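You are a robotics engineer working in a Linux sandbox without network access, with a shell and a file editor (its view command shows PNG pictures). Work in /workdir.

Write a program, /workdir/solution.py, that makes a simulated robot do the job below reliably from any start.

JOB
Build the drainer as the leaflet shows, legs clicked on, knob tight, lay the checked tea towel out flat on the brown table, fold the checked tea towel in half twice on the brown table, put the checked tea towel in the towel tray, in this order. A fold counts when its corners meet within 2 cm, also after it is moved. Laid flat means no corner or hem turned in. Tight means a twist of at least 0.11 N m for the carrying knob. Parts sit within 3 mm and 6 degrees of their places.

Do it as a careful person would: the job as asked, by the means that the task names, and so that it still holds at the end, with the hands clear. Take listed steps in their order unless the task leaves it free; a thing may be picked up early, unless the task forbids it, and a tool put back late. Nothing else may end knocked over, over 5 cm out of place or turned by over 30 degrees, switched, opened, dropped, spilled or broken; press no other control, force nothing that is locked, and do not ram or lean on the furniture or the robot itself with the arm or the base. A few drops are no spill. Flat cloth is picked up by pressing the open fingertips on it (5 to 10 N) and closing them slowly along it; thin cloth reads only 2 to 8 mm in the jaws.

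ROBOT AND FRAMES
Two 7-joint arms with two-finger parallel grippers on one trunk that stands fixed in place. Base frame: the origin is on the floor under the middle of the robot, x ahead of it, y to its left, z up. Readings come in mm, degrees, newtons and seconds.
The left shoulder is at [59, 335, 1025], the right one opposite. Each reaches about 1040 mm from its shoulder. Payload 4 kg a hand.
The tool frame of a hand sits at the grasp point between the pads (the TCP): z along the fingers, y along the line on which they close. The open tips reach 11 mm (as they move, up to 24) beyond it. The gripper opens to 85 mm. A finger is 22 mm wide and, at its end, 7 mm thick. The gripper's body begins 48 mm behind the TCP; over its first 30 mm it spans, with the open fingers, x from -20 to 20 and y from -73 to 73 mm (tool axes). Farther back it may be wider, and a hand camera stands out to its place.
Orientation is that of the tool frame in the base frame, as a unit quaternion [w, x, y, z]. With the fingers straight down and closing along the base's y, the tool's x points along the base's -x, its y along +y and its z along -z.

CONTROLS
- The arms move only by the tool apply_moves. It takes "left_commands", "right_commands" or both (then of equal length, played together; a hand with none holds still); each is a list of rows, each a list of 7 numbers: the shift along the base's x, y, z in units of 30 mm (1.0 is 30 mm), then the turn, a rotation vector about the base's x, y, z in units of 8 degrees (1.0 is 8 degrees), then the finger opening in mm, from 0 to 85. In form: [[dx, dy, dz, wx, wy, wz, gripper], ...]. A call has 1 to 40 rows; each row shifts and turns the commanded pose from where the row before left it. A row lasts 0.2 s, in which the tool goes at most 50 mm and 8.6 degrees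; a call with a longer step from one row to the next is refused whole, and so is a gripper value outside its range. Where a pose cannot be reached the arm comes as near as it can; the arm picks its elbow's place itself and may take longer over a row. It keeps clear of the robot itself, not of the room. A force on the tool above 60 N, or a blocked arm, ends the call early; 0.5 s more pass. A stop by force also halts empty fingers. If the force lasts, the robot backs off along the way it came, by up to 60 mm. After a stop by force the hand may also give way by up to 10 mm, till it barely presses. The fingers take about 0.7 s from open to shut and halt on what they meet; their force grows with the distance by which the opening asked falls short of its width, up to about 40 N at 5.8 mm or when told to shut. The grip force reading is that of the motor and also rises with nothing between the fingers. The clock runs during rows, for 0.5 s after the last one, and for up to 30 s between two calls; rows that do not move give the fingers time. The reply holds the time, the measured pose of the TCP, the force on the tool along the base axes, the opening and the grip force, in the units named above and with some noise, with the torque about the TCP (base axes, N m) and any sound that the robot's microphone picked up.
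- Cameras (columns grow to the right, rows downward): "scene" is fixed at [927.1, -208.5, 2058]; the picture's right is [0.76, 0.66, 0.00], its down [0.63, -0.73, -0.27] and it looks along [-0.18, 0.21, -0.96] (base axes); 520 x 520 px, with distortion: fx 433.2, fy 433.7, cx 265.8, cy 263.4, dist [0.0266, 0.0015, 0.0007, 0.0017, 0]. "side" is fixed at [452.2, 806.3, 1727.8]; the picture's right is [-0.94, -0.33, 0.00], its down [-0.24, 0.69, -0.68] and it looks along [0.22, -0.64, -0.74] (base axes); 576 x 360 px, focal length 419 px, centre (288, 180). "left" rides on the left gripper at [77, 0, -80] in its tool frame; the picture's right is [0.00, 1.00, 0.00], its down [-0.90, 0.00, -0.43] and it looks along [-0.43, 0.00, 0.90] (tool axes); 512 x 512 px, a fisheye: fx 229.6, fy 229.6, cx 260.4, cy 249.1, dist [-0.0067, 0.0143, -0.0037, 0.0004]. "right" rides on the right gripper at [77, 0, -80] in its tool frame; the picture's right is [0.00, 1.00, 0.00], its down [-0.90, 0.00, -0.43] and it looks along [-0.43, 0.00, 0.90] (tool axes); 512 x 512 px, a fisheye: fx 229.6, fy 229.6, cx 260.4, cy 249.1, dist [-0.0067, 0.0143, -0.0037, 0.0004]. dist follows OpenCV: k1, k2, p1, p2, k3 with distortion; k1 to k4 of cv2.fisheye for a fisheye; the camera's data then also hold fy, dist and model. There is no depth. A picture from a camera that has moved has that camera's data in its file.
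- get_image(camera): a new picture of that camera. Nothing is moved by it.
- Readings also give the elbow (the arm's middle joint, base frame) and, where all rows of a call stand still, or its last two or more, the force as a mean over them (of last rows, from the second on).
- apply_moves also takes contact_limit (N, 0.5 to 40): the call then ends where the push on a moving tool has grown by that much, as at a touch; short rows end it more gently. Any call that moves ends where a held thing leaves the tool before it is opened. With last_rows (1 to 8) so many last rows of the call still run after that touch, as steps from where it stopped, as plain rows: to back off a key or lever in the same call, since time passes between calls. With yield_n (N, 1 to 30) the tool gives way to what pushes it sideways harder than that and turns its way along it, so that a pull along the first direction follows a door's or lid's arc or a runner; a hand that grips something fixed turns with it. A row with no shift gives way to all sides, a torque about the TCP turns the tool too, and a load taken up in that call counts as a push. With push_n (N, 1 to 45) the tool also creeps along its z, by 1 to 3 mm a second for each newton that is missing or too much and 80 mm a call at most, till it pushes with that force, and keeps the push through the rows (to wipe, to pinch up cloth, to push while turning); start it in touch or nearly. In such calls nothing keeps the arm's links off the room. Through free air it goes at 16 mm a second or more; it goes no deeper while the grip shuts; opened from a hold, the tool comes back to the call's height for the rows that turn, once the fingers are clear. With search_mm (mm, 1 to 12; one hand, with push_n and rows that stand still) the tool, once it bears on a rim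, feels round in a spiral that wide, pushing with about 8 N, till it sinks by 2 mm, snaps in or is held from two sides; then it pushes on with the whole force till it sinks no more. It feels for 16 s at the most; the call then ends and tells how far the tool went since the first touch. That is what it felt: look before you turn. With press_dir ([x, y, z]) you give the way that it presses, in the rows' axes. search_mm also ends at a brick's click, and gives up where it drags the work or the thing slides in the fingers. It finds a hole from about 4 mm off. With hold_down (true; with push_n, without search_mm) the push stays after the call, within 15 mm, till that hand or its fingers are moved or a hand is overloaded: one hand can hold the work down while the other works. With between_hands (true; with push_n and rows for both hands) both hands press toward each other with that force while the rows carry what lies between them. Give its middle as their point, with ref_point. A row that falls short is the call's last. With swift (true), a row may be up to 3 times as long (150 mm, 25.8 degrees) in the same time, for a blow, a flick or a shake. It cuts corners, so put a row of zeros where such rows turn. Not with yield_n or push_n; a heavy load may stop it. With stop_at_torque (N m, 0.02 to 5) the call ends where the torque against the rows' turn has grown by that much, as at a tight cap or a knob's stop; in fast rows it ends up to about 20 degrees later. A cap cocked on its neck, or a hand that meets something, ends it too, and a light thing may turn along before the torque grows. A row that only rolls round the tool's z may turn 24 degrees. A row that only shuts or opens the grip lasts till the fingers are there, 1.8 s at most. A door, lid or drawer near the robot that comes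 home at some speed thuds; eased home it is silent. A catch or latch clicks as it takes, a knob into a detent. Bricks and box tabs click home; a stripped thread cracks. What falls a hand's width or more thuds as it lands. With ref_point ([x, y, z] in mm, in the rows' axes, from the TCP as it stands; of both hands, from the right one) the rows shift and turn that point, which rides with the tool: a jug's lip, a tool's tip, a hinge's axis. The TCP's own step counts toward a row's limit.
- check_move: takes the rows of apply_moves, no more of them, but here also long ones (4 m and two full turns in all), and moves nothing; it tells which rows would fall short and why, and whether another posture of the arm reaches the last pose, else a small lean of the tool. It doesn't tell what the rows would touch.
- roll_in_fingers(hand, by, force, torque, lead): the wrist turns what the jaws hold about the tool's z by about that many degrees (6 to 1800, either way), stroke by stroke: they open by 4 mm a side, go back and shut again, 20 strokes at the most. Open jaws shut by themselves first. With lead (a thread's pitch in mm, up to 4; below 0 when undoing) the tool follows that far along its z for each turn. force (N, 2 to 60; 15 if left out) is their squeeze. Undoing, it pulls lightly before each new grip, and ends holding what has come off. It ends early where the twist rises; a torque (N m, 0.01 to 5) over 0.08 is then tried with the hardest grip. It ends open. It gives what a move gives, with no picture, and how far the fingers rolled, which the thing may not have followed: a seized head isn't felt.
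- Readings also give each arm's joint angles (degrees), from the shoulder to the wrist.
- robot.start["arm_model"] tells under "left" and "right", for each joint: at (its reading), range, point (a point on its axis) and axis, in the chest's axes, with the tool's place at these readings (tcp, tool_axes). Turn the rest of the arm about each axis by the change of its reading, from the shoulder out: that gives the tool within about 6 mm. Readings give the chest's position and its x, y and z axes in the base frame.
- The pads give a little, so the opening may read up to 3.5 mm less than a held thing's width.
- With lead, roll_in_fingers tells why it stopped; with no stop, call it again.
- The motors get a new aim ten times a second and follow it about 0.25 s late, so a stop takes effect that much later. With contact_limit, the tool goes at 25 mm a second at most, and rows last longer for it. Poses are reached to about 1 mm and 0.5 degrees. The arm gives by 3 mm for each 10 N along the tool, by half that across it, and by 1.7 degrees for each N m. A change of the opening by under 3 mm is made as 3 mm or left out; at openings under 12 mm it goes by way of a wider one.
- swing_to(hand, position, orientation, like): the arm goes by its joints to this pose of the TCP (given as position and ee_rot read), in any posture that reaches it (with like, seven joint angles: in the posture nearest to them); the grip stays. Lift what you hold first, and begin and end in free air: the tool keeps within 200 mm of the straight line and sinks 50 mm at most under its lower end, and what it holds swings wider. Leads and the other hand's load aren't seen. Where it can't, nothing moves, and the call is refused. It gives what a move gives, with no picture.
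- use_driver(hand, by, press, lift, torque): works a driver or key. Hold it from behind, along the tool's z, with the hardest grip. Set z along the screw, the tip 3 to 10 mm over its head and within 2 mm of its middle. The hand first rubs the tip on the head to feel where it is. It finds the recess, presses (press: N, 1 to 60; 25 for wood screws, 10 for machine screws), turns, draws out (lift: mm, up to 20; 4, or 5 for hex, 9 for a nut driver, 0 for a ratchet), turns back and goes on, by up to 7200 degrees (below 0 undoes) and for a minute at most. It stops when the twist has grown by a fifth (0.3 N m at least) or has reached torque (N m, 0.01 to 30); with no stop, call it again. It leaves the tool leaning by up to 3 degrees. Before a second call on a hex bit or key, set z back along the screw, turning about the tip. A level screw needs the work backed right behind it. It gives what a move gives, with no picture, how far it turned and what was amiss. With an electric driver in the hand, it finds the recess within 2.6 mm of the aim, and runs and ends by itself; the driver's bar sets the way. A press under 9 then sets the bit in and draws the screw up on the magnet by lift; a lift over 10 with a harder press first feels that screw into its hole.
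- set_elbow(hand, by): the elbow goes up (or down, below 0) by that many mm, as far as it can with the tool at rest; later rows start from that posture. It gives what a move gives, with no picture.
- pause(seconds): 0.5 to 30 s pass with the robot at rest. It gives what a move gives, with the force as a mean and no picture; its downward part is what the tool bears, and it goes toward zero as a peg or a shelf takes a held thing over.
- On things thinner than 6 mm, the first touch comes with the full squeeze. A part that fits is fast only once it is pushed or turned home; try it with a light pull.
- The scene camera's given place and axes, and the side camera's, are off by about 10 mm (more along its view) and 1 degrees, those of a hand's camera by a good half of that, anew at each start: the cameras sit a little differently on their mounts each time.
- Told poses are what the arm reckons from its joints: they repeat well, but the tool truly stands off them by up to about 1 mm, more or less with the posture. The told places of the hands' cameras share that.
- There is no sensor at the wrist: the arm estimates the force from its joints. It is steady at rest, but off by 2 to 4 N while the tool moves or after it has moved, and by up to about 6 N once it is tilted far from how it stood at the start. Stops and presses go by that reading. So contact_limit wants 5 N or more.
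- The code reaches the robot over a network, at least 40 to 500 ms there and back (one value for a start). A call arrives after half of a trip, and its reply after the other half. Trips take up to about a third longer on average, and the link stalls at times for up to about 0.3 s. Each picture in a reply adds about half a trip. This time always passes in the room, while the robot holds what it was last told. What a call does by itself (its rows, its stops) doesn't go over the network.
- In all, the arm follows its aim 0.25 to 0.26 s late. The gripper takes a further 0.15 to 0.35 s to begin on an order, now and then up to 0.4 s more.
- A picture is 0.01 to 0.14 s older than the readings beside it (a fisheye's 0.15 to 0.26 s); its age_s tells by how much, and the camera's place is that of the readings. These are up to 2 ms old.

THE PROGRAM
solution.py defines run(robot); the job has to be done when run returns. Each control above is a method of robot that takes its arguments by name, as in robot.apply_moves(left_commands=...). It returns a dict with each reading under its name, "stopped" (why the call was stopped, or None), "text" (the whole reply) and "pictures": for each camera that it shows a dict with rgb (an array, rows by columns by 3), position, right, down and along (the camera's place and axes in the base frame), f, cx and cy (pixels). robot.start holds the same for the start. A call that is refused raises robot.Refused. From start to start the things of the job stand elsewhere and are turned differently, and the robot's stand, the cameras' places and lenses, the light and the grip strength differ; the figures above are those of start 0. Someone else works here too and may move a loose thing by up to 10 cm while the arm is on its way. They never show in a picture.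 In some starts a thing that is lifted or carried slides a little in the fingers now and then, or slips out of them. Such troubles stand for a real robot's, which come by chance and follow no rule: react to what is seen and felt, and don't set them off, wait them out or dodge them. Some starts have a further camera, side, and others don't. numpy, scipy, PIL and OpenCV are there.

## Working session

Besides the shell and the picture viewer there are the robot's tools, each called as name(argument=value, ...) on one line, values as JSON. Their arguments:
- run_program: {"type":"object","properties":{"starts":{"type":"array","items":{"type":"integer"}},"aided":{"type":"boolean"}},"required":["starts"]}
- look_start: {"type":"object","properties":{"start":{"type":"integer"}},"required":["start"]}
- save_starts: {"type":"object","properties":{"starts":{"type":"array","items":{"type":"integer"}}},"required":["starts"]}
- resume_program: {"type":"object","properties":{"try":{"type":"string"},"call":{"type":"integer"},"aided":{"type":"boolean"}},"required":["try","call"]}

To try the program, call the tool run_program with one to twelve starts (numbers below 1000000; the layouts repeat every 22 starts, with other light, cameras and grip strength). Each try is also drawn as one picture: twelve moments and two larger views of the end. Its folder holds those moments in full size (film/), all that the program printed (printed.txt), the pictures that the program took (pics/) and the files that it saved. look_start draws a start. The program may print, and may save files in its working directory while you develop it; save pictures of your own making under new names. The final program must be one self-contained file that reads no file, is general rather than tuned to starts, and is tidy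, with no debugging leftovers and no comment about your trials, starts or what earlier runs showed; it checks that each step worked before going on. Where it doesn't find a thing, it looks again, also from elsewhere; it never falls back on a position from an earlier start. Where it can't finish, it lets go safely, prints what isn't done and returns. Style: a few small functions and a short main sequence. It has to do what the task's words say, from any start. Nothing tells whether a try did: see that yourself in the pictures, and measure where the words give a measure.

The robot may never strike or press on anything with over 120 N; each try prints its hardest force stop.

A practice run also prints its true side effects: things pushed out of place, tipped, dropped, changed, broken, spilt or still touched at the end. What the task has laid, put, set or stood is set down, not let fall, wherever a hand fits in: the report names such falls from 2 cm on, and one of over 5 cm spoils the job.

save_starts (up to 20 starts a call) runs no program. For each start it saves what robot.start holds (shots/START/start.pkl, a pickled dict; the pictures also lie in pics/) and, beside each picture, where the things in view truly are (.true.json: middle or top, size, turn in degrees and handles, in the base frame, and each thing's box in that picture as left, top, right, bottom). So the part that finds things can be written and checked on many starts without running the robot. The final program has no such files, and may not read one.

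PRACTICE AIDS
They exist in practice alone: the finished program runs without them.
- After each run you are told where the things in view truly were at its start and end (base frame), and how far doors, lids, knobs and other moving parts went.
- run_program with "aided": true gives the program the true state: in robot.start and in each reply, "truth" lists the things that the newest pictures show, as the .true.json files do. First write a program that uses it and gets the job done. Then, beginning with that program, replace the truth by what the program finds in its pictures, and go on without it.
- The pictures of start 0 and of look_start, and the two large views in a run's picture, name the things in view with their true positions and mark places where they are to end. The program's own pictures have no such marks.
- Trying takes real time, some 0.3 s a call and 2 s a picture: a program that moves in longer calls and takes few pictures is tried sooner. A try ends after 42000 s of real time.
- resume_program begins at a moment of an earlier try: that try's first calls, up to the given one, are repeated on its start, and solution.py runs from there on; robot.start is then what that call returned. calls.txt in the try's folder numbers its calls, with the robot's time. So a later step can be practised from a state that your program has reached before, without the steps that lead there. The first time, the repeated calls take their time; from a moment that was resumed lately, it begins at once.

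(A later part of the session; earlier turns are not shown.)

```bash
cd /workdir && cat src/c_*.py src/d_*.py
```

```text
# ---------------------------------------------------------------- cameras

def project(pic, points):
    """Pixels (column, row) of points in the base frame, in a hand's fisheye picture."""
    local = (np.asarray(points, float) - pic["position"]) @ np.array([pic["right"], pic["down"], pic["along"]]).T
    radius = np.linalg.norm(local[..., :2], axis=-1, keepdims=True) + 1e-9
    angle = np.arctan2(radius, local[..., 2:])
    scale = angle * np.polyval([*pic["dist"][::-1], 1], angle ** 2) / radius
    return local[..., :2] * scale * [pic["f"], pic["fy"]] + [pic["cx"], pic["cy"]]


def remounted(pic, mount):
    """The picture with its camera shifted and turned in its own axes."""
    axes = np.array([pic["right"], pic["down"], pic["along"]])
    right, down, along = Rotation.from_rotvec(mount[3:], degrees=True).as_matrix().T @ axes
    return dict(pic, position=pic["position"] + mount[:3] @ axes, right=right, down=down, along=along)


def read(image, pixels):
    return ndimage.map_coordinates(image, [pixels[..., 1], pixels[..., 0]], order=1, cval=np.nan)


def sample(pic, image, points):
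    return read(image, project(pic, points))


def grid(low, high, z, grain):
    x, y = np.meshgrid(np.arange(low[0], high[0], grain), np.arange(low[1], high[1], grain), indexing="ij")
    return np.stack([x, y, np.full(x.shape, float(z))], -1)


def disc(radius):
    return cv2.getStructuringElement(cv2.MORPH_ELLIPSE, (2 * int(radius) + 1,) * 2)


def tints(pic):
    """Images that are about 1 on things of a colour and 0 on the table's wood; nan where the gripper may be."""
    rgb = cv2.GaussianBlur(pic["rgb"].astype(np.float32), (0, 0), 0.5) + 4
    warm, yellow = np.moveaxis(np.log(rgb[..., :2] / rgb[..., 1:]), -1, 0)
    wood = (abs(warm - 0.35) < 0.17) & (abs(yellow - 0.27) < 0.15) & (rgb[..., 0] > 60)
    r, g, b = np.moveaxis(rgb / np.median(rgb[wood], axis=0), -1, 0)
    green = np.clip(np.log(g / r) * 2 - 0.9, 0, 1) * (b < 1.35 * g)
    no_cup = 1 - cv2.dilate(cv2.morphologyEx(green, cv2.MORPH_CLOSE, disc(4)), disc(1))
    images = {"green": green, "light": (b - 1) / 1.5, "blue": np.minimum(1, np.log(b / g) / 0.7), "wood": 1 + np.log(r / b) / 0.6,
              "yellow": np.clip(np.log(g / b) / 0.35, 0, 1) * np.clip(2 * g - 1, 0, 1),
              "pale": np.clip(np.log(b / r) / 0.35, 0, 1) * np.clip(2 * b - 2, 0, 1) * (1 - green),
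              "dark": np.clip(0.6 - 0.92 * r + 0.32 * b + 0.9 * np.log(b / r), 0, 1) * no_cup,
              "red": np.log(r / g) - np.maximum(0, np.log(g / b)), "white": (g - 1) / 1.3 * (r > 1.1)}
    rows, columns = np.indices(r.shape) - np.reshape([pic["cy"], pic["cx"]], (2, 1, 1))
    hidden = (np.hypot(rows, columns) > 1.08 * pic["f"]) | (rows > 0.16 * pic["f"])
    return {name: np.where(hidden, np.nan, image) for name, image in images.items()}


# ---------------------------------------------------------------- outlines
# A thing's place is laid out like a hand's pose. An outline takes the eye's
# position in the thing's frame and gives short directed pieces of its edge.

def stance(place):
    return (leaning(place[4:6]) * Rotation.from_euler("z", place[3], degrees=True)).as_matrix()


def placed(place, points):
    return place[:3] + np.asarray(points, float) @ stance(place).T


def pieces(line):
    return np.stack([line[:-1], line[1:]], 1)


def rectangle(size):
    """The top edges of a slab, but for those whose side face is in view."""
    def outline(eye):
        found = []
        for k in range(4):
            out, half, length = unit(90 * k), size[k % 2] / 2, size[1 - k % 2] / 2 - 6
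            if eye[:2] @ out < half - 3:
                line = out * half + np.outer(np.linspace(-length, length, 21), unit(90 * k + 90))
                found.append(pieces(np.c_[line, np.zeros(21)]))
        return np.concatenate(found)
    return outline


def round_thing(bottom, top, bottom_radius, top_radius):
    def outline(eye):
        away = bearing(-eye)
        overhang = (top_radius - bottom_radius) * (eye[2] - top) / (top - bottom)
        graze = np.degrees(np.arccos(-min(1, (top_radius + overhang) / (np.linalg.norm(eye[:2]) + 1e-9))))
        far = np.c_[top_radius * unit(away + np.linspace(-graze, graze, 15)).T, np.full(15, top)]
        near = np.c_[bottom_radius * unit(away + np.linspace(graze, 360 - graze, 6)).T, np.full(6, bottom)]
        sides = [np.linspace(far[-1], near[0], 7), near, np.linspace(near[-1], far[0], 7)]
        return np.concatenate([pieces(line) for line in [far, *sides[:3 * int(graze < 140)]]])
    return outline


def across(pic, edge):
    """The middle and the outward direction, in the picture, of each piece of an edge."""
    ends = project(pic, edge)
    along = ends[..., 1, :] - ends[..., 0, :]
    return ends.mean(-2), along[..., ::-1] * [-1, 1] / (np.linalg.norm(along, axis=-1, keepdims=True) + 1e-9)


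def find_edge(pic, image, edge, reach):
    """Where `image` falls most steeply within `reach` pixels of each piece; no direction where it doesn't."""
    middle, outward = across(pic, edge)
    steps = np.arange(-reach - 3, reach + 3.1, 0.25)
    profile = read(image, middle[:, None] + steps[:, None] * outward[:, None])
    fall = -ndimage.gaussian_filter1d(np.nan_to_num(profile), 3.2, axis=1, order=1)[:, 12:-12]
    seen = np.isfinite(profile).all(1) & (fall.max(1) > 0.012)
    return middle + steps[12 + fall.argmax(1), None] * outward, outward * seen[:, None]


def sighting(pic, thing, place, reach):
    """The pieces of a thing's outline, where the picture has them and which way they face."""
    edge = thing.outline((pic["position"] - place[:3]) @ stance(place))
    return edge, *find_edge(pic, pic[thing.tint], placed(place, edge), reach)


def misses(pic, place, edge, target, outward, bloom):
    return ((project(pic, placed(place, edge)).mean(1) - target) * outward).sum(1) + bloom * outward.any(1)


def fit(pic, thing, place, free, reaches):
    """Adjust the `free` numbers of a place to a picture; also gives the share of the outline that agrees."""
    place, change = np.array(place, float), np.eye(6)[free]
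    for reach in reaches:
        seen = sighting(pic, thing, place, reach)
        result = optimize.least_squares(
            lambda x: np.r_[misses(pic, place + x[1:] @ change, *seen, x[0]), 1.5 * x[0], 0.03 * x[1:]],
            np.zeros(len(free) + 1), loss="cauchy", f_scale=max(0.7, reach / 4))
        place += result.x[1:] @ change
    agreed = seen[2].any(1) & (np.abs(result.fun[:len(seen[0])]) < 1.2)
    return place, agreed.sum() / max(1, len(agreed))


def fit_mount(pics, thing, place):
    """How a camera sits on its hand, from several pictures of one thing; also its place and the share that agrees."""
    x, change = np.zeros(10), np.eye(6)[[0, 1, 3]]
    for reach in (14, 9, 5, 3, 2):
        seen = [sighting(remounted(pic, x[:6]), thing, place + x[6:9] @ change, reach) for pic in pics]

        def all_misses(x):
            found = [misses(remounted(p, x[:6]), place + x[6:9] @ change, *s, x[9]) for p, s in zip(pics, seen)]
            return np.concatenate([*found, x[:6] * [0.04, 0.04, 0.04, 0.4, 0.4, 0.4], x[9:]])

        result = optimize.least_squares(all_misses, x, loss="soft_l1", f_scale=reach / 6)
        x = result.x
    agreed = np.concatenate([s[2].any(1) for s in seen]) & (np.abs(result.fun[:-7]) < 1.2)
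    return x[:6], place + x[6:9] @ change, agreed.mean()


# ---------------------------------------------------------------- things

Part = namedtuple("Part", "name tint outline radius height grip contrast profile")
Slab = namedtuple("Slab", "name tint outline size top mask solid")
LEG = Part("leg", "dark", round_thing(0, 56, 8, 8), 8, 66, 36, 0.3, ((55, 56), (8, 4)))
KNOB = Part("knob", "dark", round_thing(50, 66, 14, 14), 14, 66, 47, 0.42, ((10, 11, 49, 50), (10.5, 6.5, 6.5, 14)))
RING = Part("ring", "yellow", round_thing(0, 9, 17, 17), 17, 9, 1, 0.45, None)
CUP = Part("cup", "green", round_thing(0, 98, 23.3, 26), 26, 98, 78, 0.45, ((0, 98), (22.8, 26.5)))
BOSS = Part("plate", None, None, 11, 20, 10, None, None)
BASE = Slab("base", "light", rectangle((164, 164)), (164, 164), TABLE + 16, "pale", 0.6)
PLATE = Slab("plate", "light", rectangle((160, 160)), (160, 160), TABLE + 6, "pale", -0.6)
SEATED_PLATE = PLATE._replace(top=TABLE + 78, solid=0)
TRAY = Slab("tray", "blue", rectangle((310, 240)), (310, 240), TABLE + 30, "blue", 0)


def contrast(pic, part, spot):
    middle, outward = across(pic, spot + part.outline(pic["position"] - spot))
    gap = 1.6 + part.radius / 16
    steps = np.clip(read(pic[part.tint], middle + np.array([-gap, gap])[:, None, None] * outward), 0, 1)
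    return np.nansum(steps[0] - steps[1]) / max(np.isfinite(steps).all(0).sum(), 0.8 * len(middle))


def standing(pic):
    """The parts that a picture shows standing on the table, each with its place."""
    found, claimed = [], np.zeros(pic["dark"].shape, np.uint8)
    for part in (CUP, KNOB, LEG, RING):
        spots = grid((505, -300), (885, 575), TABLE, 1.5 + part.radius / 8).reshape(-1, 3)
        spots = spots[np.linalg.norm(spots[:, :2] - pic["position"][:2], axis=1) < 270]
        rim = np.c_[0.8 * part.radius * unit(np.arange(0, 360, 60)).T, np.full(6, 0.9 * part.height)]
        near = ndimage.maximum_filter(np.nan_to_num(pic[part.tint]), 4)
        spots = spots[np.sum(sample(pic, near, spots[:, None] + rim) > 0.45, axis=1) > 4]
        for score, *spot in sorted(((contrast(pic, part, spot), *spot) for spot in spots), reverse=True):
            if score > part.contrast and not sample(pic, claimed, spot + rim.mean(0)[None])[0]:
                found.append((part, fit(pic, part, [*spot, 0, 0, 0], [0, 1], (3, 2))[0]))
                hull = cv2.convexHull(np.int32(project(pic, spot + np.r_[rim * [1.5, 1.5, 1.1], rim * [1, 1, 0]])))
                cv2.fillConvexPoly(claimed, hull, 1)
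    return found


def scan(pic, tint, z, reach, grain, yaws, kernel):
    """The score and the place of the best match, on a level plane, of a kernel made from offsets along and across."""
    offsets = grid((-60, -60), (61, 61), 0, 1)[..., :2] * grain
    points = grid(pic["position"][:2] - reach - 60 * grain, pic["position"][:2] + reach + 60 * grain, z, grain)
    near = (np.linalg.norm(points[..., :2] - pic["position"][:2], axis=-1) < reach) & (points[..., 0] < 880)
    image = np.float32(np.nan_to_num(np.clip(sample(pic, pic[tint], points), 0, 1) - 0.5))
    matches = []
    for yaw in yaws:
        weights = np.float32(kernel(offsets @ unit(yaw), offsets @ unit(yaw + 90)))
        scores = cv2.filter2D(image, -1, weights) * near
        matches.append((scores.max(), *points.reshape(-1, 3)[scores.argmax()], yaw, 0, 0))
    score, *place = max(matches)
    return score, np.array(place)


def averaging(mask):
    return mask / mask.sum()


def lying(pic, slab):
    """The rough place of a rectangular thing in a picture, or None."""
    def kernel(x, y):
        beyond = np.maximum(abs(x) - slab.size[0] / 2, abs(y) - slab.size[1] / 2)
        holes = np.hypot(abs(x) - 34, abs(y) - 34) < 20
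        return averaging(abs(beyond + 9) < 5) - averaging(abs(beyond - 9) < 5) + slab.solid * averaging(holes)

    yaws = np.arange(-45, 45, 2) if slab.size[0] == slab.size[1] else np.arange(-90, 90, 3)
    score, place = scan(pic, slab.mask, slab.top, 260, max(slab.size) / 70, yaws, kernel)
    return place if score - abs(slab.solid) / 2 > 0.58 else None


def fallen(pic, part, reach):
    """The middle of a part on its side and the bearing of its top, or None."""
    def kernel(x, y):
        beyond = np.maximum(abs(x) - part.height / 2, abs(y) - np.interp(x + part.height / 2, *part.profile))
        return averaging(abs(beyond + 3.5) < 3) - averaging(abs(beyond - 4) < 3)

    score, place = scan(pic, part.tint, TABLE + part.radius, reach, 1.2, np.arange(0, 360, 5), kernel)
    return place if score > 0.38 else None
```

```bash
cd /workdir && cat src/e_*.py src/z_main.py
```

```text
# ---------------------------------------------------------------- looking

def look(arms, hand, xy, z=OVER_KNOB, heading=None):
    """A picture from straight above a spot, taken with the fingertips at height z."""
    heading = bearing(xy - SHOULDER[hand][:2]) if heading is None else heading
    arms.move({hand: pose_of(hand, xy - 77 * unit(heading), z, heading)})
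    return arms.picture(hand)


def locate(arms, hand, slab, last=None, z=OVER_KNOB, heading=-30.0):
    """The place of a slab, seen from above it; the search begins where it was `last`."""
    views = [(np.array([x, y * SIDE[hand]], float), z + 70)
             for x, y in ((640, 330), (780, 330), (640, 130), (780, 130), (680, 480), (560, 300), (680, -60))]
    if last is not None:
        views = [(last[:2], z), (last[:2], z + 90), *views]
    for xy, height in views:
        pic = look(arms, hand, xy, height, heading)
        place = lying(pic, slab)
        if place is not None and np.linalg.norm(place[:2] - pic["position"][:2]) > 40:
            pic = look(arms, hand, place[:2], z, heading)
            place = lying(pic, slab)
        if place is not None and np.linalg.norm(place[:2] - pic["position"][:2]) < 70:
            place, share = fit(pic, slab, place, [0, 1, 3], (8, 4, 2))
            if share > 0.4:
                return place if last is None else np.r_[place[:3], last[3] + wrap(place[3] - last[3], 90), 0, 0]
    raise Unfinished(f"the {slab.name} is not to be found")


def calibrate(arms, hand, slab):
    """Find a slab, and from four sides of it how the hand's camera is mounted."""
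    for _ in range(3):
        place = locate(arms, hand, slab, heading=-135.0 * SIDE[hand])
        pics = [look(arms, hand, place[:2] + ahead * unit(heading * SIDE[hand]), TABLE + z, heading * SIDE[hand])
                for heading, ahead, z in ((-135, -55, 130), (-45, 55, 240), (135, -55, 240), (45, -55, 130))]
        mount, place, share = fit_mount(pics, slab, place)
        if share > 0.5:
            arms.mount[hand] += mount
            return place
    raise Unfinished(f"the {hand} camera's views of the {slab.name} disagree")


def beside(drainer, place, margin):
    return np.abs((place[..., :3] - drainer[:3]) @ stance(drainer))[..., :2].max(-1) > 82 + margin


def loose_parts(pic, drainer):
    return [(kind, place) for kind, place in standing(pic) if beside(drainer, place, 2 + kind.radius / 2)]


def obstacles_round(place, seen, drainer):
    """The drainer and the parts seen, but for the one at `place`, as rows of x, y, radius and top."""
    parts = [(*p[:2], kind.radius, TABLE + kind.height) for kind, p in seen if np.linalg.norm(p[:2] - place[:2]) > 15]
    body = [(*placed(drainer, [x, y, 0])[:2], 30, drainer[2] + 28) for x in (-54, 0, 54) for y in (-54, 0, 54)]
    legs = [(*placed(drainer, peg)[:2], 12, TABLE + 82) for peg in PEGS]
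    return np.array(parts + legs + body * bool(beside(drainer, place, 0)))


def find_part(arms, part, drainer):
    """The place of a part that stands on the table, and the obstacles round it."""
    seen = []
    for view in ((620, 170), (620, -40), (730, 70), (550, 70), (620, -200), (780, 260), (640, 480)):
        found = loose_parts(look(arms, "left", np.array(view, float), OVER_KNOB + 20), drainer)
        seen += found
        for rough in sorted((p for kind, p in found if kind is part), key=lambda p: -p[1]):
            close = loose_parts(look(arms, "left", rough[:2]), drainer)
            seen += close
            for place in (p for kind, p in close if kind is part and np.linalg.norm(p - rough) < 15):
                return place, obstacles_round(place, seen, drainer)
    raise Lost


def find_fallen(arms, part, drainer):
    """The place of a part on its side and the obstacles round it, or None; the search begins under the hand."""
    start = arms.aim["left"][:2].copy()
    for view in sorted([start, *grid((570, -190), (730, 500), 0, 150)[..., :2].reshape(-1, 2)],
                       key=lambda xy: np.linalg.norm(xy - start)):
        place = fallen(look(arms, "left", view, OVER_KNOB + 20), part, 120)
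        if place is not None and (drainer[2] < SEATED_PLATE.top or beside(drainer, place, 0)):
            pic = look(arms, "left", place[:2])
            place = fallen(pic, part, 45)
            if place is not None:
                seen = loose_parts(pic, drainer) + loose_parts(look(arms, "left", np.array([620, 110.0])), drainer)
                return place, obstacles_round(place, [s for s in seen if np.linalg.norm(s[1][:2] - place[:2]) > 40], drainer)
    return None


# ---------------------------------------------------------------- handling parts

def opening_for(part):
    return 2 * part.radius + 16


def room(points, obstacles):
    """The least distance of points from upright cylinders."""
    apart = np.linalg.norm(points[:, None, :2] - obstacles[:, :2], axis=2) - obstacles[:, 2]
    return np.maximum(apart, points[:, None, 2] - obstacles[:, 3]).min()


def hand_points(pose, opening):
    sections = ((0, 11, 8), (20, 11, 11), (38, 12, 14), (50, 18, 30), (62, 18, 46), (75, 20, 60), (100, 20, 60))
    points = [(x, share * min(73, opening / 2 + out), -back) for back, thick, out in sections
              for x in (-thick, thick) for share in (-1, -0.7, 0.7, 1)]
    points += [(x, y, -back) for x, back in ((-42, 104), (45, 102), (70, 92), (97, 100)) for y in (-20, 0, 20)]
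    return pose[:3] + turn_of(pose).apply(points)


def best_grasp(part, poses, obstacles, liking):
    """Of the poses in reach, the one that keeps clearest of the obstacles and is liked best."""
    poses = [p for p in poses if reach_needed("left", raised(p, OVER_CUPS + part.grip)) < REACH]
    if not poses:
        raise Unfinished(f"a {part.name} is out of reach")
    return max(poses, key=lambda p: min(12, room(hand_points(p, opening_for(part)), obstacles)) + liking(p))


def grasp_pose(part, place, obstacles):
    """A grasp of a standing part, upright if there is one in reach."""
    def pose(heading, lean):
        slope = np.tan(np.radians(lean))
        ahead = slope * min(part.height - part.grip, 20) / 2 * unit(heading)
        z = TABLE + max(part.grip, 1 + 11 * abs(slope))
        return np.array([*(place[:2] + ahead), z, heading + 180, *(lean * unit(heading))])

    outward = bearing(place[:2] - SHOULDER["left"][:2])
    poses = [pose(outward + turn, lean) for turn in range(-150, 141, 10) for lean in (0, 8, -8, 15, -15, 22, 30, 40)]
    return best_grasp(part, poses, obstacles, lambda p: -4 * p[4:].any() - 0.1 * np.hypot(*p[4:]) - 0.01 * abs(p[3] - 170))


def grasp(arms, part, give=3.5):
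    """Shut the fingers and lift the part; if they do not meet its width, open them and rise."""
    arms.fingers(["left"], [0])
    if abs(arms.width("left") - 2 * part.radius + 0.5) > give:
        release(arms, opening_for(part), OVER_CUPS + 20)
        return False
    arms.carried = arms.width("left")
    rise(arms, OVER_CUPS + part.grip)
    return True


def lower(arms, goal, early):
    """Go over a pose and down to it, feeling for a touch from `early` mm above; gives the height that is left."""
    arms.move({"left": [raised(goal, arms.aim["left"][2]), shifted(goal, z=early)]})
    arms.move({"left": shifted(goal, z=-10)}, step=4, contact_limit=7)
    return arms.aim["left"][2] - goal[2]


def release(arms, opening, z=OVER_KNOB):
    arms.carried = None
    arms.fingers(["left"], [opening])
    rise(arms, z)


def rise(arms, z):
    pose = arms.aim["left"]
    arms.move({"left": [shifted(pose, z=15), raised(shifted(pose, z=15), z)]})


def set_aside(arms, part, pose, obstacles):
    """Put the held part, at this pose's height and turn, on a free spot that the upright hand reaches."""
    def merit(pose):
        body = np.c_[pose[:2] + part.radius * unit(np.arange(0, 360, 45)).T, np.full(8, TABLE)]
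        return min(50, room(np.r_[body, hand_points(pose, opening_for(part))], obstacles)) + pose[1] / 100

    spots = grid((555, 30), (650, 190), pose[2], 12).reshape(-1, 3)
    lower(arms, max((np.r_[spot, pose[3:]] for spot in spots), key=merit), 16)
    release(arms, opening_for(part), OVER_CUPS)


def pick_up(arms, part, drainer):
    """End with a part in the upright left hand, above the others; gives the obstacles round it."""
    for _ in range(6):
        place, obstacles = find_part(arms, part, drainer)
        pose = grasp_pose(part, place, obstacles)
        arms.move({"left": [raised(pose, OVER_CUPS + 20), raised(pose, TABLE + part.height + 30)]}, opening_for(part))
        pic = arms.picture("left")
        now = fit(pic, part, place, [0, 1], (4, 2))[0]
        still_there = np.linalg.norm(now - place) < 5 and contrast(pic, part, now[:3]) > 0.4 * part.contrast
        if not (still_there and arms.move({"left": pose}, step=15)):
            rise(arms, OVER_CUPS + 20)
        elif grasp(arms, part):
            if not pose[4:].any():
                return obstacles
            set_aside(arms, part, pose, obstacles)
    raise Unfinished(f"a {part.name} could not be picked up")


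def stand_up(arms, part, drainer):
    """Stand a fallen part on the table; one that lies the wrong way for that is first laid down afresh."""
    def tilt(pose):
        """The lean in which the part, taken in this pose, is upright; None if the hand cannot lean so."""
        top = turn_of(pose).inv().apply([*unit(place[3]), 0])
        angle = np.degrees(np.arctan2(top[0], -top[2]))
        return angle if 0 < angle < 80 else None

    for _ in range(4):
        found = find_fallen(arms, part, drainer) if part.profile else None
        if found is None:
            return
        place, obstacles = found
        hold = min(part.height - 8, 1.3 * part.grip)
        outward = bearing(place[:2] - SHOULDER["left"][:2])
        poses = [np.r_[place[:2] + (hold - part.height / 2) * unit(place[3]), TABLE + max(3, part.radius - 12) + abs(lean) / 5,
                       outward + 175 + wrap(heading - outward + 5), lean * unit(heading) + side * unit(heading + 90)]
                 for heading in (place[3], place[3] + 180) if abs(wrap(heading - outward + 5)) < 160
                 for lean in (-25, -15, 0, 15, 30) for side in (0, 12, -12, 24, -24)]
        pose = best_grasp(part, poses, obstacles,
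                          lambda p: 5 * bool(tilt(p)) - abs(p[4:] @ unit(place[3] + 90)) / 5 - np.hypot(*p[4:]) / 30)
        arms.move({"left": raised(pose, OVER_CUPS + 20)}, opening_for(part))
        lower(arms, shifted(pose, z=9), 10)
        if not grasp(arms, part, 6):
            continue
        if tilt(pose):
            return set_aside(arms, part, np.r_[0, 0, TABLE + hold - 3, 165, tilt(pose) * unit(-15)], obstacles)
        turn = wrap(-110 - place[3] + pose[3] - 160) + 160 - pose[3]
        set_aside(arms, part, np.r_[pose[:3], pose[3] + turn, np.hypot(*pose[4:]) * unit(bearing(pose[4:]) + turn)], obstacles)


# ---------------------------------------------------------------- the drainer

PEGS = [(68, 68, 0), (68, -68, 0), (-68, 68, 0), (-68, -68, 0)]
HOLES = [(34, 34, -70), (34, -34, -70), (-34, 34, -70), (-34, -34, -70)]


def sink_in(arms, goal, depth, force):
    """Lower the held part into a fit that is `depth` deep, feeling for the way in; True if it got there."""
    def short():
        return arms.aim["left"][2] - goal[2] > max(1.5, depth / 3.5) and not arms.heard("snap")

    lower(arms, goal, depth + 12)
    if short():
        arms.fingers(["left"], [0] * 4, push_n=8, press_dir=DOWN)
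    if short():
        arms.fingers(["left"], [0] * 10, push_n=force, search_mm=4, press_dir=DOWN)
    return not short()


def put_on(arms, part, slab, drainer, seat, depth, force=8):
    """Fetch a part and bring it down on its seat, a point of the slab; ends holding it there."""
    heading, lost = drainer[3] + (wrap(bearing(seat), 180) if part is CUP else -30), False
    for _ in range(5):
        try:
            if lost:
                stand_up(arms, part, drainer)
            obstacles, lost = pick_up(arms, part, drainer), False
            for _ in range(2):
                drainer[:] = locate(arms, "left", slab, drainer, OVER_KNOB + part.grip, heading)
                if sink_in(arms, np.r_[placed(drainer, seat) + [0, 0, part.grip], heading + 180, 0, 0], depth, force):
                    arms.carried = None
                    return
                rise(arms, OVER_KNOB + part.grip)
            set_aside(arms, part, pose_of("left", (0, 0), TABLE + part.grip), obstacles)
        except Lost:
            lost = True
            release(arms, opening_for(part))
    raise Unfinished(f"a {part.name} is lost" if lost else f"a {part.name} does not go into its place")


def height_at(arms, xy, expected):
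    """How far the top of what stands at a spot is above the expected height, by touch."""
    arms.fingers(["left"], [0])
    return lower(arms, np.r_[xy, expected, arms.aim["left"][3], 0, 0], 14)


def click_leg_on(arms, base, peg):
    put_on(arms, LEG, BASE, base, peg, 12, 45)
    if not arms.heard("snap"):
        arms.fingers(["left"], [0] * 10, push_n=45)
    clicked, xy = arms.heard("snap"), arms.aim["left"][:2].copy()
    release(arms, opening_for(LEG), OVER_CUPS)
    if not clicked:
        height_at(arms, xy, base[2] + LEG.height)
        arms.fingers(["left"], [0] * 12, push_n=45)
        clicked = arms.heard("snap")
        rise(arms, OVER_CUPS)
        if not clicked and abs(height_at(arms, xy, base[2] + LEG.height)) > 1.5:
            raise Unfinished("a leg does not click on")
        rise(arms, OVER_CUPS)


def carrying(pose, place, goal):
    """The pose that brings a thing, held at `place` in `pose`, to `goal`."""
    turn = np.r_[0, 0, 0, wrap(goal[3] - place[3], 90), 0, 0]
    return np.r_[goal[:3] + placed(turn, pose[:3] - place[:3]), pose[3] + turn[3], placed(turn, [*pose[4:], 0])[:2]]


def try_plate(arms, seat):
    """Take the plate by its boss and set it on the legs' pins; if it does not go on, put it back."""
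    plate = locate(arms, "left", PLATE, heading=0.0)
    pose = np.r_[plate[:2] + [1, 0], TABLE + BOSS.grip, 180, 18, 0]
    arms.move({"left": [raised(pose, OVER_CUPS + 20), shifted(pose, z=60)]}, 42)
    now, share = fit(arms.picture("left"), PLATE, plate, [0, 1, 3], (4, 2))
    if not (share > 0.3 and np.linalg.norm(now - plate) < 4 and arms.move({"left": pose}, step=15) and grasp(arms, BOSS)):
        return False
    over = shifted(seat, z=45)
    arms.move({"left": carrying(pose, plate, over)})
    for twist in (0, 0.6, -0.6):
        held, share = fit(arms.picture("left"), PLATE, over, [0, 1, 2, 3], (12, 6, 3, 2))
        before = arms.aim["left"].copy()
        if share > 0.25 and sink_in(arms, carrying(before, held, seat + [0, 0, 0, twist, 0, 0]), 10, 10):
            return True
        arms.move({"left": [raised(arms.aim["left"], before[2]), before]})
    lower(arms, pose, 12)
    return False


def put_plate_on(arms, base):
    for _ in range(4):
        base[:] = locate(arms, "left", BASE, base, heading=base[3] - 30)
        seat = np.r_[base[:2], SEATED_PLATE.top, base[3], 0, 0]
        try:
            seated = try_plate(arms, seat)
        except Lost:
            seated = False
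        release(arms, 38)
        if seated:
            return locate(arms, "left", SEATED_PLATE, seat, heading=seat[3] - 30)
    raise Unfinished("the plate does not go on the legs")


def screw_knob_on(arms, plate):
    put_on(arms, KNOB, SEATED_PLATE, plate, (0, 0, 22), 3)
    xy = arms.aim["left"][:2].copy()
    arms.fingers(["left"], [0] * 3, push_n=5)
    for _ in range(6):
        arms.take(arms.robot.roll_in_fingers(hand="left", by=1440, force=20, torque=0.18, lead=1.25))
        arms.opening["left"] = arms.width("left")
        if "torque" in (arms.reply["stopped"] or ""):
            break
    else:
        raise Unfinished("the knob does not get tight")
    rise(arms, OVER_KNOB + 10)
    if abs(height_at(arms, xy, plate[2] + 14 + KNOB.height)) > 2.5:
        raise Unfinished("the knob is not screwed down")
    rise(arms, OVER_KNOB + 10)


def build_drainer(arms):
    """Legs, plate, ring, knob and cups, in the leaflet's order; gives the drainer's place."""
    arms.move({"right": pose_of("right", (500, -480), 1000, 135)})
    base = calibrate(arms, "left", BASE)
    for peg in PEGS:
        click_leg_on(arms, base, peg)
    plate = put_plate_on(arms, base)
    put_on(arms, RING, SEATED_PLATE, plate, (0, 0, 0), 14)
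    release(arms, opening_for(RING) - 6)
    screw_knob_on(arms, plate)
    for hole in HOLES:
        put_on(arms, CUP, SEATED_PLATE, plate, hole, 70)
        release(arms, opening_for(CUP) - 6)
    return plate


# ---------------------------------------------------------------- the job

def clear_hands(arms):
    """Set down what a hand still holds, open both and take them out of the way."""
    arms.carried = None
    for hand in HANDS:
        if arms.opening[hand] == 0 and arms.width(hand) > 0.25:
            pose = arms.aim[hand]
            arms.move({hand: np.r_[max(pose[0], 560), pose[1], TABLE + 10, pose[3:]]}, contact_limit=7)
            arms.fingers([hand], [min(85, arms.width(hand) + 16)])
        arms.move({hand: overhead(arms, hand)})
        park(arms, hand)


def run(robot):
    arms = Arms(robot)
    to_do = ["build the drainer", "lay the towel flat, fold it twice and put it in the tray"]
    try:
        drainer = build_drainer(arms)
        to_do.pop(0)
        finish_towel(arms, drainer)
        to_do.pop(0)
    except (Unfinished, robot.Refused) as trouble:
        print(f"Stopped, as {trouble}. Not done: {'; '.join(to_do)}.")
    clear_hands(arms)
```

```bash
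cd /workdir && cat src/f_*.py
```

```text
# ---------------------------------------------------------------- seeing the towel
# A cover marks the spots of the table's plan that the towel lies on.

TOWEL = np.array([512.0, 369.0])
PACKET = np.array([251.0, 184.0])
BITE = 17.0   # how far the fingertips reach in from a hem that is held by its faces
PLAN = grid((440, -600), (1100, 600), TABLE, 2)
SPOTS = PLAN[..., :2]
TABLE_EDGE = Slab("table's edge", "wood", lambda eye: pieces(np.linspace((0, 150, 0), (0, -150, 0), 21)), *[None] * 4)
Layout = namedtuple("Layout", "edge lane free tray")


def lay_of_the_land(arms, drainer):
    """The table's near edge, the middle of the lane between tray and drainer, where a hand has room, and the tray."""
    park(arms, "left")
    tray = calibrate(arms, "right", TRAY)
    right = placed(tray, [(x, TRAY.size[1] / 2, 0) for x in np.array([-0.5, 0.5]) * TRAY.size[0]])[:, 1].max()
    left = placed(drainer, np.array(PEGS) * 82 / 68)[:, 1].min()
    lane = min((left + right) / 2, right + 300)
    for y in (0, -60, 60):
        arms.move({"right": view_pose("right", lane + y)})
        edge, share = fit(arms.picture("right"), TABLE_EDGE, [500, lane + y, TABLE, 0, 0, 0], [0], (14, 5, 2))
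        if share > 0.4:
            free = beside(drainer, PLAN, 68) & (np.abs(outside(tray, PLAN)) > 30)
            return Layout(edge[0], lane, free & (SPOTS[..., 0] > edge[0] + 12) & (SPOTS[..., 0] < 895), tray)
    raise Unfinished("the table's edge is not to be found")


def outside(tray, points):
    """How far points lie outside the tray's rim."""
    return (np.abs((points - tray[:3]) @ stance(tray))[..., :2] - np.divide(TRAY.size, 2)).max(-1)


def view_pose(hand, y, x=555.0):
    return pose_of(hand, (x, y), TABLE + 256, 0, (10, 0))


def overhead(arms, hand):
    return in_reach(hand, raised(arms.aim[hand], OVER_KNOB + 10))


def park_pose(hand):
    return view_pose(hand, 400 * SIDE[hand], 520)


def ready_pose(hand):
    return end_grip(hand, (530, 0, 0), 130, 0, 260, 50)


def park(arms, hand):
    """Take a hand out of the way, its wrist bent down."""
    if arms.reply[hand + "_joint angles"][5] < -20:
        arms.move({hand: [raised(arms.aim[hand], TABLE + 220), ready_pose(hand)]}, 85)
        arms.lift_elbow(hand)
        arms.swing(hand, park_pose(hand), WRIST_DOWN)
    arms.move({hand: [overhead(arms, hand), park_pose(hand)]}, 85)


def cover_seen(arms, hands, y, height):
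    """The towel's cover as the first hand sees it left of `y`, and the last one right of it."""
    pics = [arms.picture(hand) for hand in hands]
    red, white = (np.where(SPOTS[..., 1] > y, *(sample(p, p[tint], PLAN + [0, 0, height]) for p in (pics[0], pics[-1]))) > least
                  for tint, least in (("red", 0.3), ("white", 0.45)))
    body = cv2.morphologyEx(cv2.morphologyEx(np.uint8(red), cv2.MORPH_OPEN, disc(1)), cv2.MORPH_CLOSE, disc(7))
    body = cv2.morphologyEx(body | white & cv2.dilate(body, disc(4)), cv2.MORPH_CLOSE, disc(3))
    labels = ndimage.label(ndimage.binary_fill_holes(body))[0]
    return labels == 1 + np.bincount(labels.ravel(), minlength=2)[1:].argmax()


def survey(arms, views, height=2):
    """The towel's cover; `views` gives the y from which each hand looks."""
    for x in (555, 680, 500):
        arms.move({h: [overhead(arms, h), view_pose(h, y, x)] for h, y in views.items()}, 85)
        cover = cover_seen(arms, views, np.mean(list(views.values())), height)
        if cover.sum() > 1500:
            return cover
    raise Unfinished("the towel is not to be found")


def survey_lane(arms, layout):
    return survey(arms, {hand: layout.lane + 150 * SIDE[hand] for hand in HANDS})


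def heading_of(cover):
    """The bearing across the cover's longer side."""
    _, sides, angle = cv2.minAreaRect(SPOTS[cover].astype(np.float32))
    return wrap(angle + 90 * (sides[0] > sides[1]), 180)


def corners_of(cover, heading):
    """Far left, near left, near right and far right, as seen along `heading`."""
    points = SPOTS[cover]
    return np.array([points[np.argmax(points @ unit(heading + turn))] for turn in (45, 135, -135, -45)])


def share_of(cover, size):
    return 4 * cover.sum() / np.prod(size)


def bluntness(cover):
    """The largest share of a disc round a corner that the towel covers: about 0.3 if no corner is turned in."""
    return max(cover[np.linalg.norm(SPOTS - corner, axis=-1) < 28].mean() for corner in corners_of(cover, heading_of(cover)))


def is_rectangle(cover, size, slack):
    """Whether the cover is a full rectangle with sharp corners and sides within `slack` of this size."""
    corners = corners_of(cover, heading_of(cover))
    excess = np.linalg.norm(corners - np.roll(corners, 1, axis=0), axis=1) - np.tile(size, 2)
    full = share_of(cover, size) > 1 - slack / size[1]
    return np.abs(excess).max() < slack and full and bluntness(cover) < 0.35 + slack / 600


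# ---------------------------------------------------------------- handling cloth

def on_table(hand, xy, heading, lean=0.0):
    """The pose, leaning no more than it has to, in which the shut fingertips touch the table."""
    towards = heading + 180 * (unit(heading) @ (xy - SHOULDER[hand][:2]) < 0)
    pose = pose_of(hand, xy, TABLE, heading, lean * unit(towards), towards)
    return shifted(pose, z=11 * np.sin(np.radians(np.linalg.norm(pose[4:]))))


def touch_down(arms, poses, opening):
    poses = {hand: shifted(pose, z=3 - tip_loss(opening)) for hand, pose in poses.items()}
    arms.move({h: [raised(arms.aim[h], TABLE + 60), shifted(p, z=70), shifted(p, z=22)] for h, p in poses.items()}, opening)
    arms.move(poses, step=5, contact_limit=8)


def lift(arms, hands, height=70):
    arms.move({hand: [shifted(arms.aim[hand], z=15), shifted(arms.aim[hand], z=height)] for hand in hands}, step=30)


def let_go(arms, hands, opening):
    arms.fingers(hands, [opening])
    lift(arms, hands)


def gripping(arms):
    return [hand for hand in HANDS if arms.opening[hand] == 0 and arms.width(hand) > 0.25]


def tighten(arms):
    """Fingers that have halted on the cloth with little force are told anew to shut."""
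    for _ in range(2):
        slack = [hand for hand in gripping(arms) if arms.reply[hand + "_finger_force"] < 20]
        if slack:
            arms.fingers(slack, [3.2, 0])


def gather(arms, poses, opening, force):
    """Press the open fingertips on the cloth, shut them slowly along it and lift a little."""
    touch_down(arms, poses, opening)
    closing = np.linspace(opening, 0, 4 + int(opening / 12))
    arms.fingers(poses, [opening] * 2 + [*closing, 0], push_n=force, press_dir=DOWN)
    arms.move({hand: shifted(arms.aim[hand], z=20) for hand in poses}, step=10)
    tighten(arms)


def pinch(arms, poses, middle, opening):
    """Take hold of one layer; a hand that misses or takes a wad tries again, wider and nearer the middle."""
    for wider, thickest in ((0, 3.8), (8, 4.6), (16, 30)):
        gather(arms, {h: shifted(p, *(wider * unit(bearing(middle - p[:2])))) for h, p in poses.items()}, opening + wider, 8)
        poses = {hand: pose for hand, pose in poses.items() if not 0.25 < arms.width(hand) < thickest}
        if not poses:
            return True
        arms.move({hand: shifted(arms.aim[hand], z=-15) for hand in poses})
        let_go(arms, poses, opening + wider + 8)
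    return False


def press_and_slide(arms, paths, opening):
    """Move the cloth, with all its layers, under the fingertips; the paths have one pose per row."""
    touch_down(arms, {hand: path[0] for hand, path in paths.items()}, opening)
    arms.play({hand: [(arms.aim[hand] + pose - path[0], opening) for pose in [path[0]] * 2 + [*path, path[-1]]]
               for hand, path in paths.items()}, push_n=10, press_dir=DOWN)
    lift(arms, paths)


def string_out(arms, layout):
    """Put the towel back in the lane with whichever hand still has it."""
    holding = gripping(arms)
    if len(holding) == 2:
        arms.fingers(["left"], [40])
    for hand in holding[-1:]:
        park(arms, HANDS[hand == "left"])
        start = arms.aim[hand][0] - layout.edge, (arms.aim[hand][1] - layout.lane) * SIDE[hand], 400, 15
        way = [start, (start[0], -40, 400, 15), (290, -60, 400, 40), (250, 170, 15, 12)]
        arms.move({hand: [pose_of(hand, (layout.edge + x, layout.lane + y * SIDE[hand]), TABLE + z, 0, (lean, 0))
                          for x, y, z, lean in way]}, step=30)
        let_go(arms, [hand], 40)


def carry_between(arms, layout, headings, way, width):
    """Take the towel, `width` between the hands, along rows of x from the table's edge, height and lean."""
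    paths = {h: [pose_of(h, (layout.edge + x, layout.lane + SIDE[h] * width / 2), TABLE + z, headings[h], (lean, 0))
                 for x, z, lean in way] for h in HANDS}
    arms.move(paths, step=30)
    tighten(arms)
    return len(gripping(arms)) == 2


def apart(arms):
    return np.linalg.norm(arms.aim["left"][:2] - arms.aim["right"][:2])


def spread(arms, width, **options):
    arms.move({hand: shifted(arms.aim[hand], y=SIDE[hand] * (width - apart(arms)) / 2) for hand in HANDS}, **options)
    return apart(arms)


def stretch(arms, least):
    """Draw the hands apart until the cloth is taut, which a second pull confirms; gives the width to hold it at."""
    spread(arms, max(least, apart(arms) + 12), step=12)
    width = spread(arms, TOWEL[0], step=5, contact_limit=5)
    while width < TOWEL[0] - 100 and spread(arms, TOWEL[0], step=5, contact_limit=5) > width + 12:
        width = apart(arms)
    return width - 6


# ---------------------------------------------------------------- laying the towel out

def best_spot(hand, cover, layout, merit, heading, margin=11):
    """The spot of most merit where both fingertips, closing across `heading`, are well on the cloth."""
    depth, across = 2 * ndimage.distance_transform_edt(cover), 10 * unit(heading + 90)
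    fits = np.minimum(*(ndimage.shift(depth, s * across, order=1) for s in (1, -1))) >= margin
    fits &= layout.free & (np.linalg.norm(SPOTS - SHOULDER[hand][:2], axis=-1) < 890)
    if not fits.any():
        raise Unfinished("the towel lies where it cannot be pinched")
    return SPOTS[fits][np.argmax(merit[fits])]


def facing(hand, xy, wanted):
    """The heading nearest to the wanted one in which the hand reaches a spot without leaning far."""
    outward = bearing(xy - SHOULDER[hand][:2])
    return next((h for h in np.linspace(wanted, outward, 10) if -20 < on_table(hand, xy, h)[4:] @ unit(h) < 35), outward)


def take_hold(arms, cover, poses, opening):
    """Pinch with both hands, one after the other where they would be in each other's way."""
    middle, distance = SPOTS[cover].mean(0), np.linalg.norm(poses["left"][:2] - poses["right"][:2])
    if distance > 220:
        return pinch(arms, poses, middle, opening)
    park(arms, "right")
    if not pinch(arms, {"left": poses["left"]}, middle, 32):
        return False
    arms.move({"left": np.r_[shifted(arms.aim["left"], y=max(10, 135 - distance))[:5], -35]})
    return pinch(arms, {"right": poses["right"]}, middle, opening)


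def open_heap(arms, layout, cover):
    """Take a heap by its left tip and by the hem at its middle, untwist what is between and lay it down."""
    heading = heading_of(cover)
    along, depth = SPOTS @ unit(heading + 90), SPOTS @ unit(heading)
    middle = (along[cover].min() + along[cover].max()) / 2
    tip = best_spot("left", cover, layout, along - depth, heading - 15, 7)
    hem = best_spot("right", cover, layout, -depth - 3 * np.abs(along - middle), heading, 8)
    poses = {"left": on_table("left", tip, heading - 15, 20), "right": on_table("right", hem, heading + 45, 12)}
    return take_hold(arms, cover, poses, 36) and draw_over_table(arms, layout, {"left": 0, "right": 135}, -1, 320)


def lay_by_hem(arms, layout, cover, ahead, side):
    """Take the two corners that are far (side 1) or near (side -1) as seen along `ahead`, and lay the towel down."""
    poses, headings = {}, {}
    for hand in HANDS:
        merit = SPOTS @ (SIDE[hand] * unit(ahead + 90) + side * unit(ahead))
        heading = facing(hand, best_spot(hand, cover, layout, merit, ahead), ahead)
        poses[hand] = on_table(hand, best_spot(hand, cover, layout, merit, heading), heading, 12)
        headings[hand] = heading - ahead
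    return take_hold(arms, cover, poses, 32) and draw_over_table(arms, layout, headings, side, apart(arms))


def draw_over_table(arms, layout, headings, side, span):
    """Hang the towel up taut and lay it down, the held hem leading: away over the table's edge, or towards the robot."""
    arms.move({hand: shifted(arms.aim[hand], y=SIDE[hand] * 30 * (apart(arms) < 170), z=60) for hand in HANDS})
    if not carry_between(arms, layout, headings, [(140, 410, 20) if side > 0 else (260, 410, 35)], np.clip(span - 25, 185, 300)):
        return False
    width = stretch(arms, span - 30)
    hang, *way = ([(-45, 410, 10), (-45, 300, 10), (0, 210, 10), (220, 70, 15), (345, 20, 24), (378, 8, 24)] if side > 0
                  else [(400, 430, 55), (380, 380, 52), (360, 340, 48), (100, 90, 25), (5, 14, 20)])
    if len(gripping(arms)) < 2 or not carry_between(arms, layout, headings, [hang], width):
        return False
    arms.fingers(HANDS, [0] * 2)
    if not carry_between(arms, layout, headings, way, width):
        return False
    if side > 0:
        arms.fingers(HANDS, [0] * 2, push_n=7, press_dir=DOWN)
        arms.play({h: [(shifted(arms.aim[h], y=SIDE[h] * 20 * share), 44 * share) for share in (0.2, 0.4, 0.6, 0.8, 1, 1)]
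                   for h in HANDS}, push_n=7, press_dir=DOWN)
    let_go(arms, HANDS, 44 if side > 0 else 30)
    return True


def fetch(arms, layout, cover):
    """Pinch, with the nearer hand, a towel that has come to lie outside the lane."""
    middle = SPOTS[cover].mean(0)
    hand = HANDS[int(middle[1] < layout.lane)]
    heading = bearing(middle - SHOULDER[hand][:2])
    spot = best_spot(hand, cover, layout, -np.linalg.norm(SPOTS - middle, axis=-1), heading)
    park(arms, HANDS[hand == "left"])
    pinch(arms, {hand: shifted(on_table(hand, spot, heading), z=5)}, middle, 40)


def lies_crosswise(cover):
    """Whether the towel's longer side clearly runs away from the robot."""
    deep, wide = (np.ptp(SPOTS[cover] @ unit(wrap(heading_of(cover), 90) + turn)) for turn in (0, 90))
    return deep > min(1.25 * wide, max(wide, TOWEL[1] + 20))


def lay_flat(arms, layout, untouched):
    """Lay the towel by its near and its far hem in turn, or by a side hem to turn it, until it is flat; gives its cover."""
    side = -1
    for attempt in range(18):
        cover = survey_lane(arms, layout)
        heading, stray = heading_of(cover), np.mean(layout.free[cover] & (outside(layout.tray, PLAN[cover]) > 0)) < 0.55
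        if is_rectangle(cover, TOWEL, min(22, 12 + attempt)) and abs(heading) < 30 and SPOTS[cover][:, 0].min() > layout.edge - 8:
            return cover
        side, heading = (-1, heading) if lies_crosswise(cover) else (side, wrap(heading, 90))
        if untouched and attempt == 0 and abs(heading) < 45 and share_of(cover, TOWEL) < 0.24:
            laid = open_heap(arms, layout, cover)
        else:
            laid = fetch(arms, layout, cover) if stray else lay_by_hem(arms, layout, cover, heading, side)
        if laid:
            side = -side
        else:
            string_out(arms, layout)
    raise Unfinished("the towel does not come to lie flat")


# ---------------------------------------------------------------- folding the towel

def fold_lengthwise(arms, layout, cover):
    """Lift the flat towel by the ends of its long middle line and draw it back over the table's edge."""
    far_left, near_left, near_right, far_right = corners_of(cover, heading_of(cover))
    ends = {"left": (far_left + near_left) / 2, "right": (far_right + near_right) / 2}
    middle = (ends["left"] + ends["right"]) / 2
    inward = {hand: bearing(middle - end) for hand, end in ends.items()}
    poses = {hand: on_table(hand, ends[hand] + 13 * unit(inward[hand]), inward[hand]) for hand in HANDS}
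    way = [(180, 110, 0), (120, 220, 0), (-40, 220, 0), (-40, 90, 0), (20, 45, 0), (190, 20, 0), (205, 10, 0)]
    if pinch(arms, poses, middle, 36) and carry_between(arms, layout, {h: -90 * SIDE[h] for h in HANDS}, way, apart(arms)):
        let_go(arms, HANDS, 16)
    string_out(arms, layout)


def turn_strip(arms, layout, cover):
    """Swing the strip a quarter round under the shut fingertips, so that its left end comes near the table's edge."""
    heading = heading_of(cover)
    start, goal = corners_of(cover, heading).mean(0), np.array([layout.edge + TOWEL[0] / 2 + 18, layout.lane - 30])

    def pose(hand, out, lean, towards, share):
        middle = start + (goal - start) * [np.sin(share * np.pi / 2), share ** 3]
        pose = pose_of(hand, middle + out * unit((heading - 90) * (1 - share)), TABLE, towards + 90 * share - 45,
                       lean * (0.3 + 0.7 * share) * unit(towards))
        return shifted(pose, z=13 * np.sin(np.radians(np.hypot(*pose[4:]))))

    press_and_slide(arms, {hand: [pose(hand, *role, share) for share in np.linspace(0, 1, 37)]
                           for hand, *role in (("left", -180, 25, -30), ("right", 165, 42, 20))}, 0.0)


def near_hem(cover):
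    """The middle of the cover's near end with the bearing across that end, and half its width."""
    left, right = corners_of(cover, wrap(heading_of(cover), 90))[1:3]
    return np.r_[(left + right) / 2, bearing(left - right) - 90], np.linalg.norm(left - right) / 2


def jut_out(arms, layout, height):
    """Slide the folded towel until its near end juts squarely over the table's edge; gives that end."""
    park(arms, "left")
    aimed = False
    for _ in range(6):
        hem, half = near_hem(survey(arms, {"right": layout.lane - 50}, height))
        if aimed and hem[0] < layout.edge - 3:
            break
        aimed = hem[0] > layout.edge + 3 and abs(hem[2]) < 12
        goal, inside = (-26, 62) if aimed else (30, 200)
        goal = np.array([layout.edge + goal, np.clip(hem[1], layout.lane - 55, layout.lane - 5), 0])
        way = np.linspace(hem, goal, min(36, 4 + int(np.abs((hem - goal) * (1, 1, 2)).max() / 7)))
        press_and_slide(arms, {"right": [shifted(on_table("right", h[:2] + inside * unit(h[2]), h[2]), z=height) for h in way]}, 85)
    return hem, half


def end_grip(hand, hem, half, ahead, z, pitch):
    """The pose of a hand that comes from the side and behind, with its jaws on the two faces of a hem."""
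    tip = placed(np.r_[hem[:2], TABLE, hem[2], 0, 0], [ahead, SIDE[hand] * half, z])
    turn = Rotation.from_euler("ZYZ", [hem[2], pitch, -51 * SIDE[hand]], degrees=True)
    return posed(tip, turn * turn_of([0, 0, 0, 90 * SIDE[hand], 90, 0]), 70 * SIDE[hand])


def carry_end(arms, hem, half, way, step=30):
    """Take the held end along rows of distance ahead of `hem`, height and pitch."""
    arms.move({hand: [end_grip(hand, hem, half, *row) for row in way] for hand in HANDS}, step=step)
    tighten(arms)


def take_end(arms, layout, height):
    """Take the folded towel by both near corners, with all its layers, and lift them; gives where, and the hands' half span."""
    for _ in range(3):
        hem, half = jut_out(arms, layout, height)
        hem, half = np.array([layout.edge - 6, hem[1], 0]), half - 26
        way = [(half + 66, 15, 90, 40), (half + 60, -6, -8, 15), (half, 0, -8, 15)]
        for hand in HANDS:
            park(arms, hand)
            arms.swing(hand, ready_pose(hand), WRIST_BACK)
        arms.move({hand: [end_grip(hand, hem, *row) for row in way] for hand in HANDS}, 70)
        arms.play({hand: [(end_grip(hand, hem, half, 0, min(height, 34 - 0.6 * w), 15), w) for w in (60, 50, 40, 25, 10, 0, 0)]
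                   for hand in HANDS})
        tighten(arms)
        if len(gripping(arms)) == 2:
            carry_end(arms, hem, half, [(2, 25, 25), (20, 110, 45), (20, 280, 50)])
            return hem, half
        arms.fingers(HANDS, [70])
        arms.move({hand: [end_grip(hand, hem, *row) for row in way[::-1]] for hand in HANDS})
        park(arms, "right")
    raise Unfinished("the folded towel's end cannot be gripped")


def lay_end(arms, hem, half, z):
    """Lay the held end down on `hem` and let go; False if a hand had lost it."""
    carry_end(arms, hem, half, [(BITE, z, 65)], 10)
    held = len(gripping(arms)) == 2
    let_go(arms, HANDS, 26)
    for hand in HANDS:
        park(arms, hand)
    return held


def fold_across(arms, layout):
    """Hang the strip up by one end, draw its lower half on to the table and lay the held end back on the other."""
    edge, half = take_end(arms, layout, 4)
    carry_end(arms, edge, half, [(-40, 525, 50), (-40, 400, 50)])
    carry_end(arms, edge, half, [(5, 290, 55), (150, 250, 55), (370, 250, 55), (285, 250, 55), (175, 140, 57)], 25)
    cover = cover_seen(arms, HANDS[::-1], edge[1], 3) & (SPOTS[..., 0] < edge[0] + 130)
    seen = cover.sum() > 500
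    hem = near_hem(cover)[0] if seen else edge + [30, 0, 0]
    for row in ((110, 105, 58), (60, 58, 62)):
        for hand in HANDS:
            arms.lift_elbow(hand)
        carry_end(arms, hem, half, [row], 15)
    return lay_end(arms, hem, half, 15) and seen


def fold_twice(arms, layout, cover, slack):
    """Fold the flat towel in half twice; False if a fold does not come out even."""
    fold_lengthwise(arms, layout, cover)
    cover = survey_lane(arms, layout)
    if not is_rectangle(cover, TOWEL / [1, 2], slack):
        return False
    turn_strip(arms, layout, cover)
    return fold_across(arms, layout) and is_rectangle(survey(arms, {"right": layout.lane - 50}, 6), PACKET, slack)


# ---------------------------------------------------------------- putting the towel away

def put_in_tray(arms, layout, slack):
    """Hang the folded towel over the tray's far end and lay it in; False if it does not come to lie there."""
    tray = locate(arms, "right", TRAY, layout.tray, OVER_KNOB + 60, 45.0)
    hem, half = np.r_[placed(tray, [14 - TOWEL[0] / 4, 0, 0])[:2], tray[3]], take_end(arms, layout, 6)[1]
    carry_end(arms, hem, half, [(120, 310, 25), (228, 300, 15)])
    carry_end(arms, hem, half, [(225, 240, 15), (180, 180, 25), (50, 55, 62)], 20)
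    if not lay_end(arms, hem, half, 26):
        return False
    tray = locate(arms, "right", TRAY, tray, OVER_KNOB + 60, 45.0)
    cover = survey(arms, {"right": tray[1]}, 10)
    return outside(tray, PLAN[cover]).max() < 5 and is_rectangle(cover, PACKET, slack)


def finish_towel(arms, drainer):
    layout = lay_of_the_land(arms, drainer)
    for attempt in range(4):
        cover = lay_flat(arms, layout, attempt == 0)
        slack = 15 + 2 * attempt
        if fold_twice(arms, layout, cover, slack) and put_in_tray(arms, layout, slack):
            return
    raise Unfinished("the towel does not come to lie evenly folded in the tray")
```

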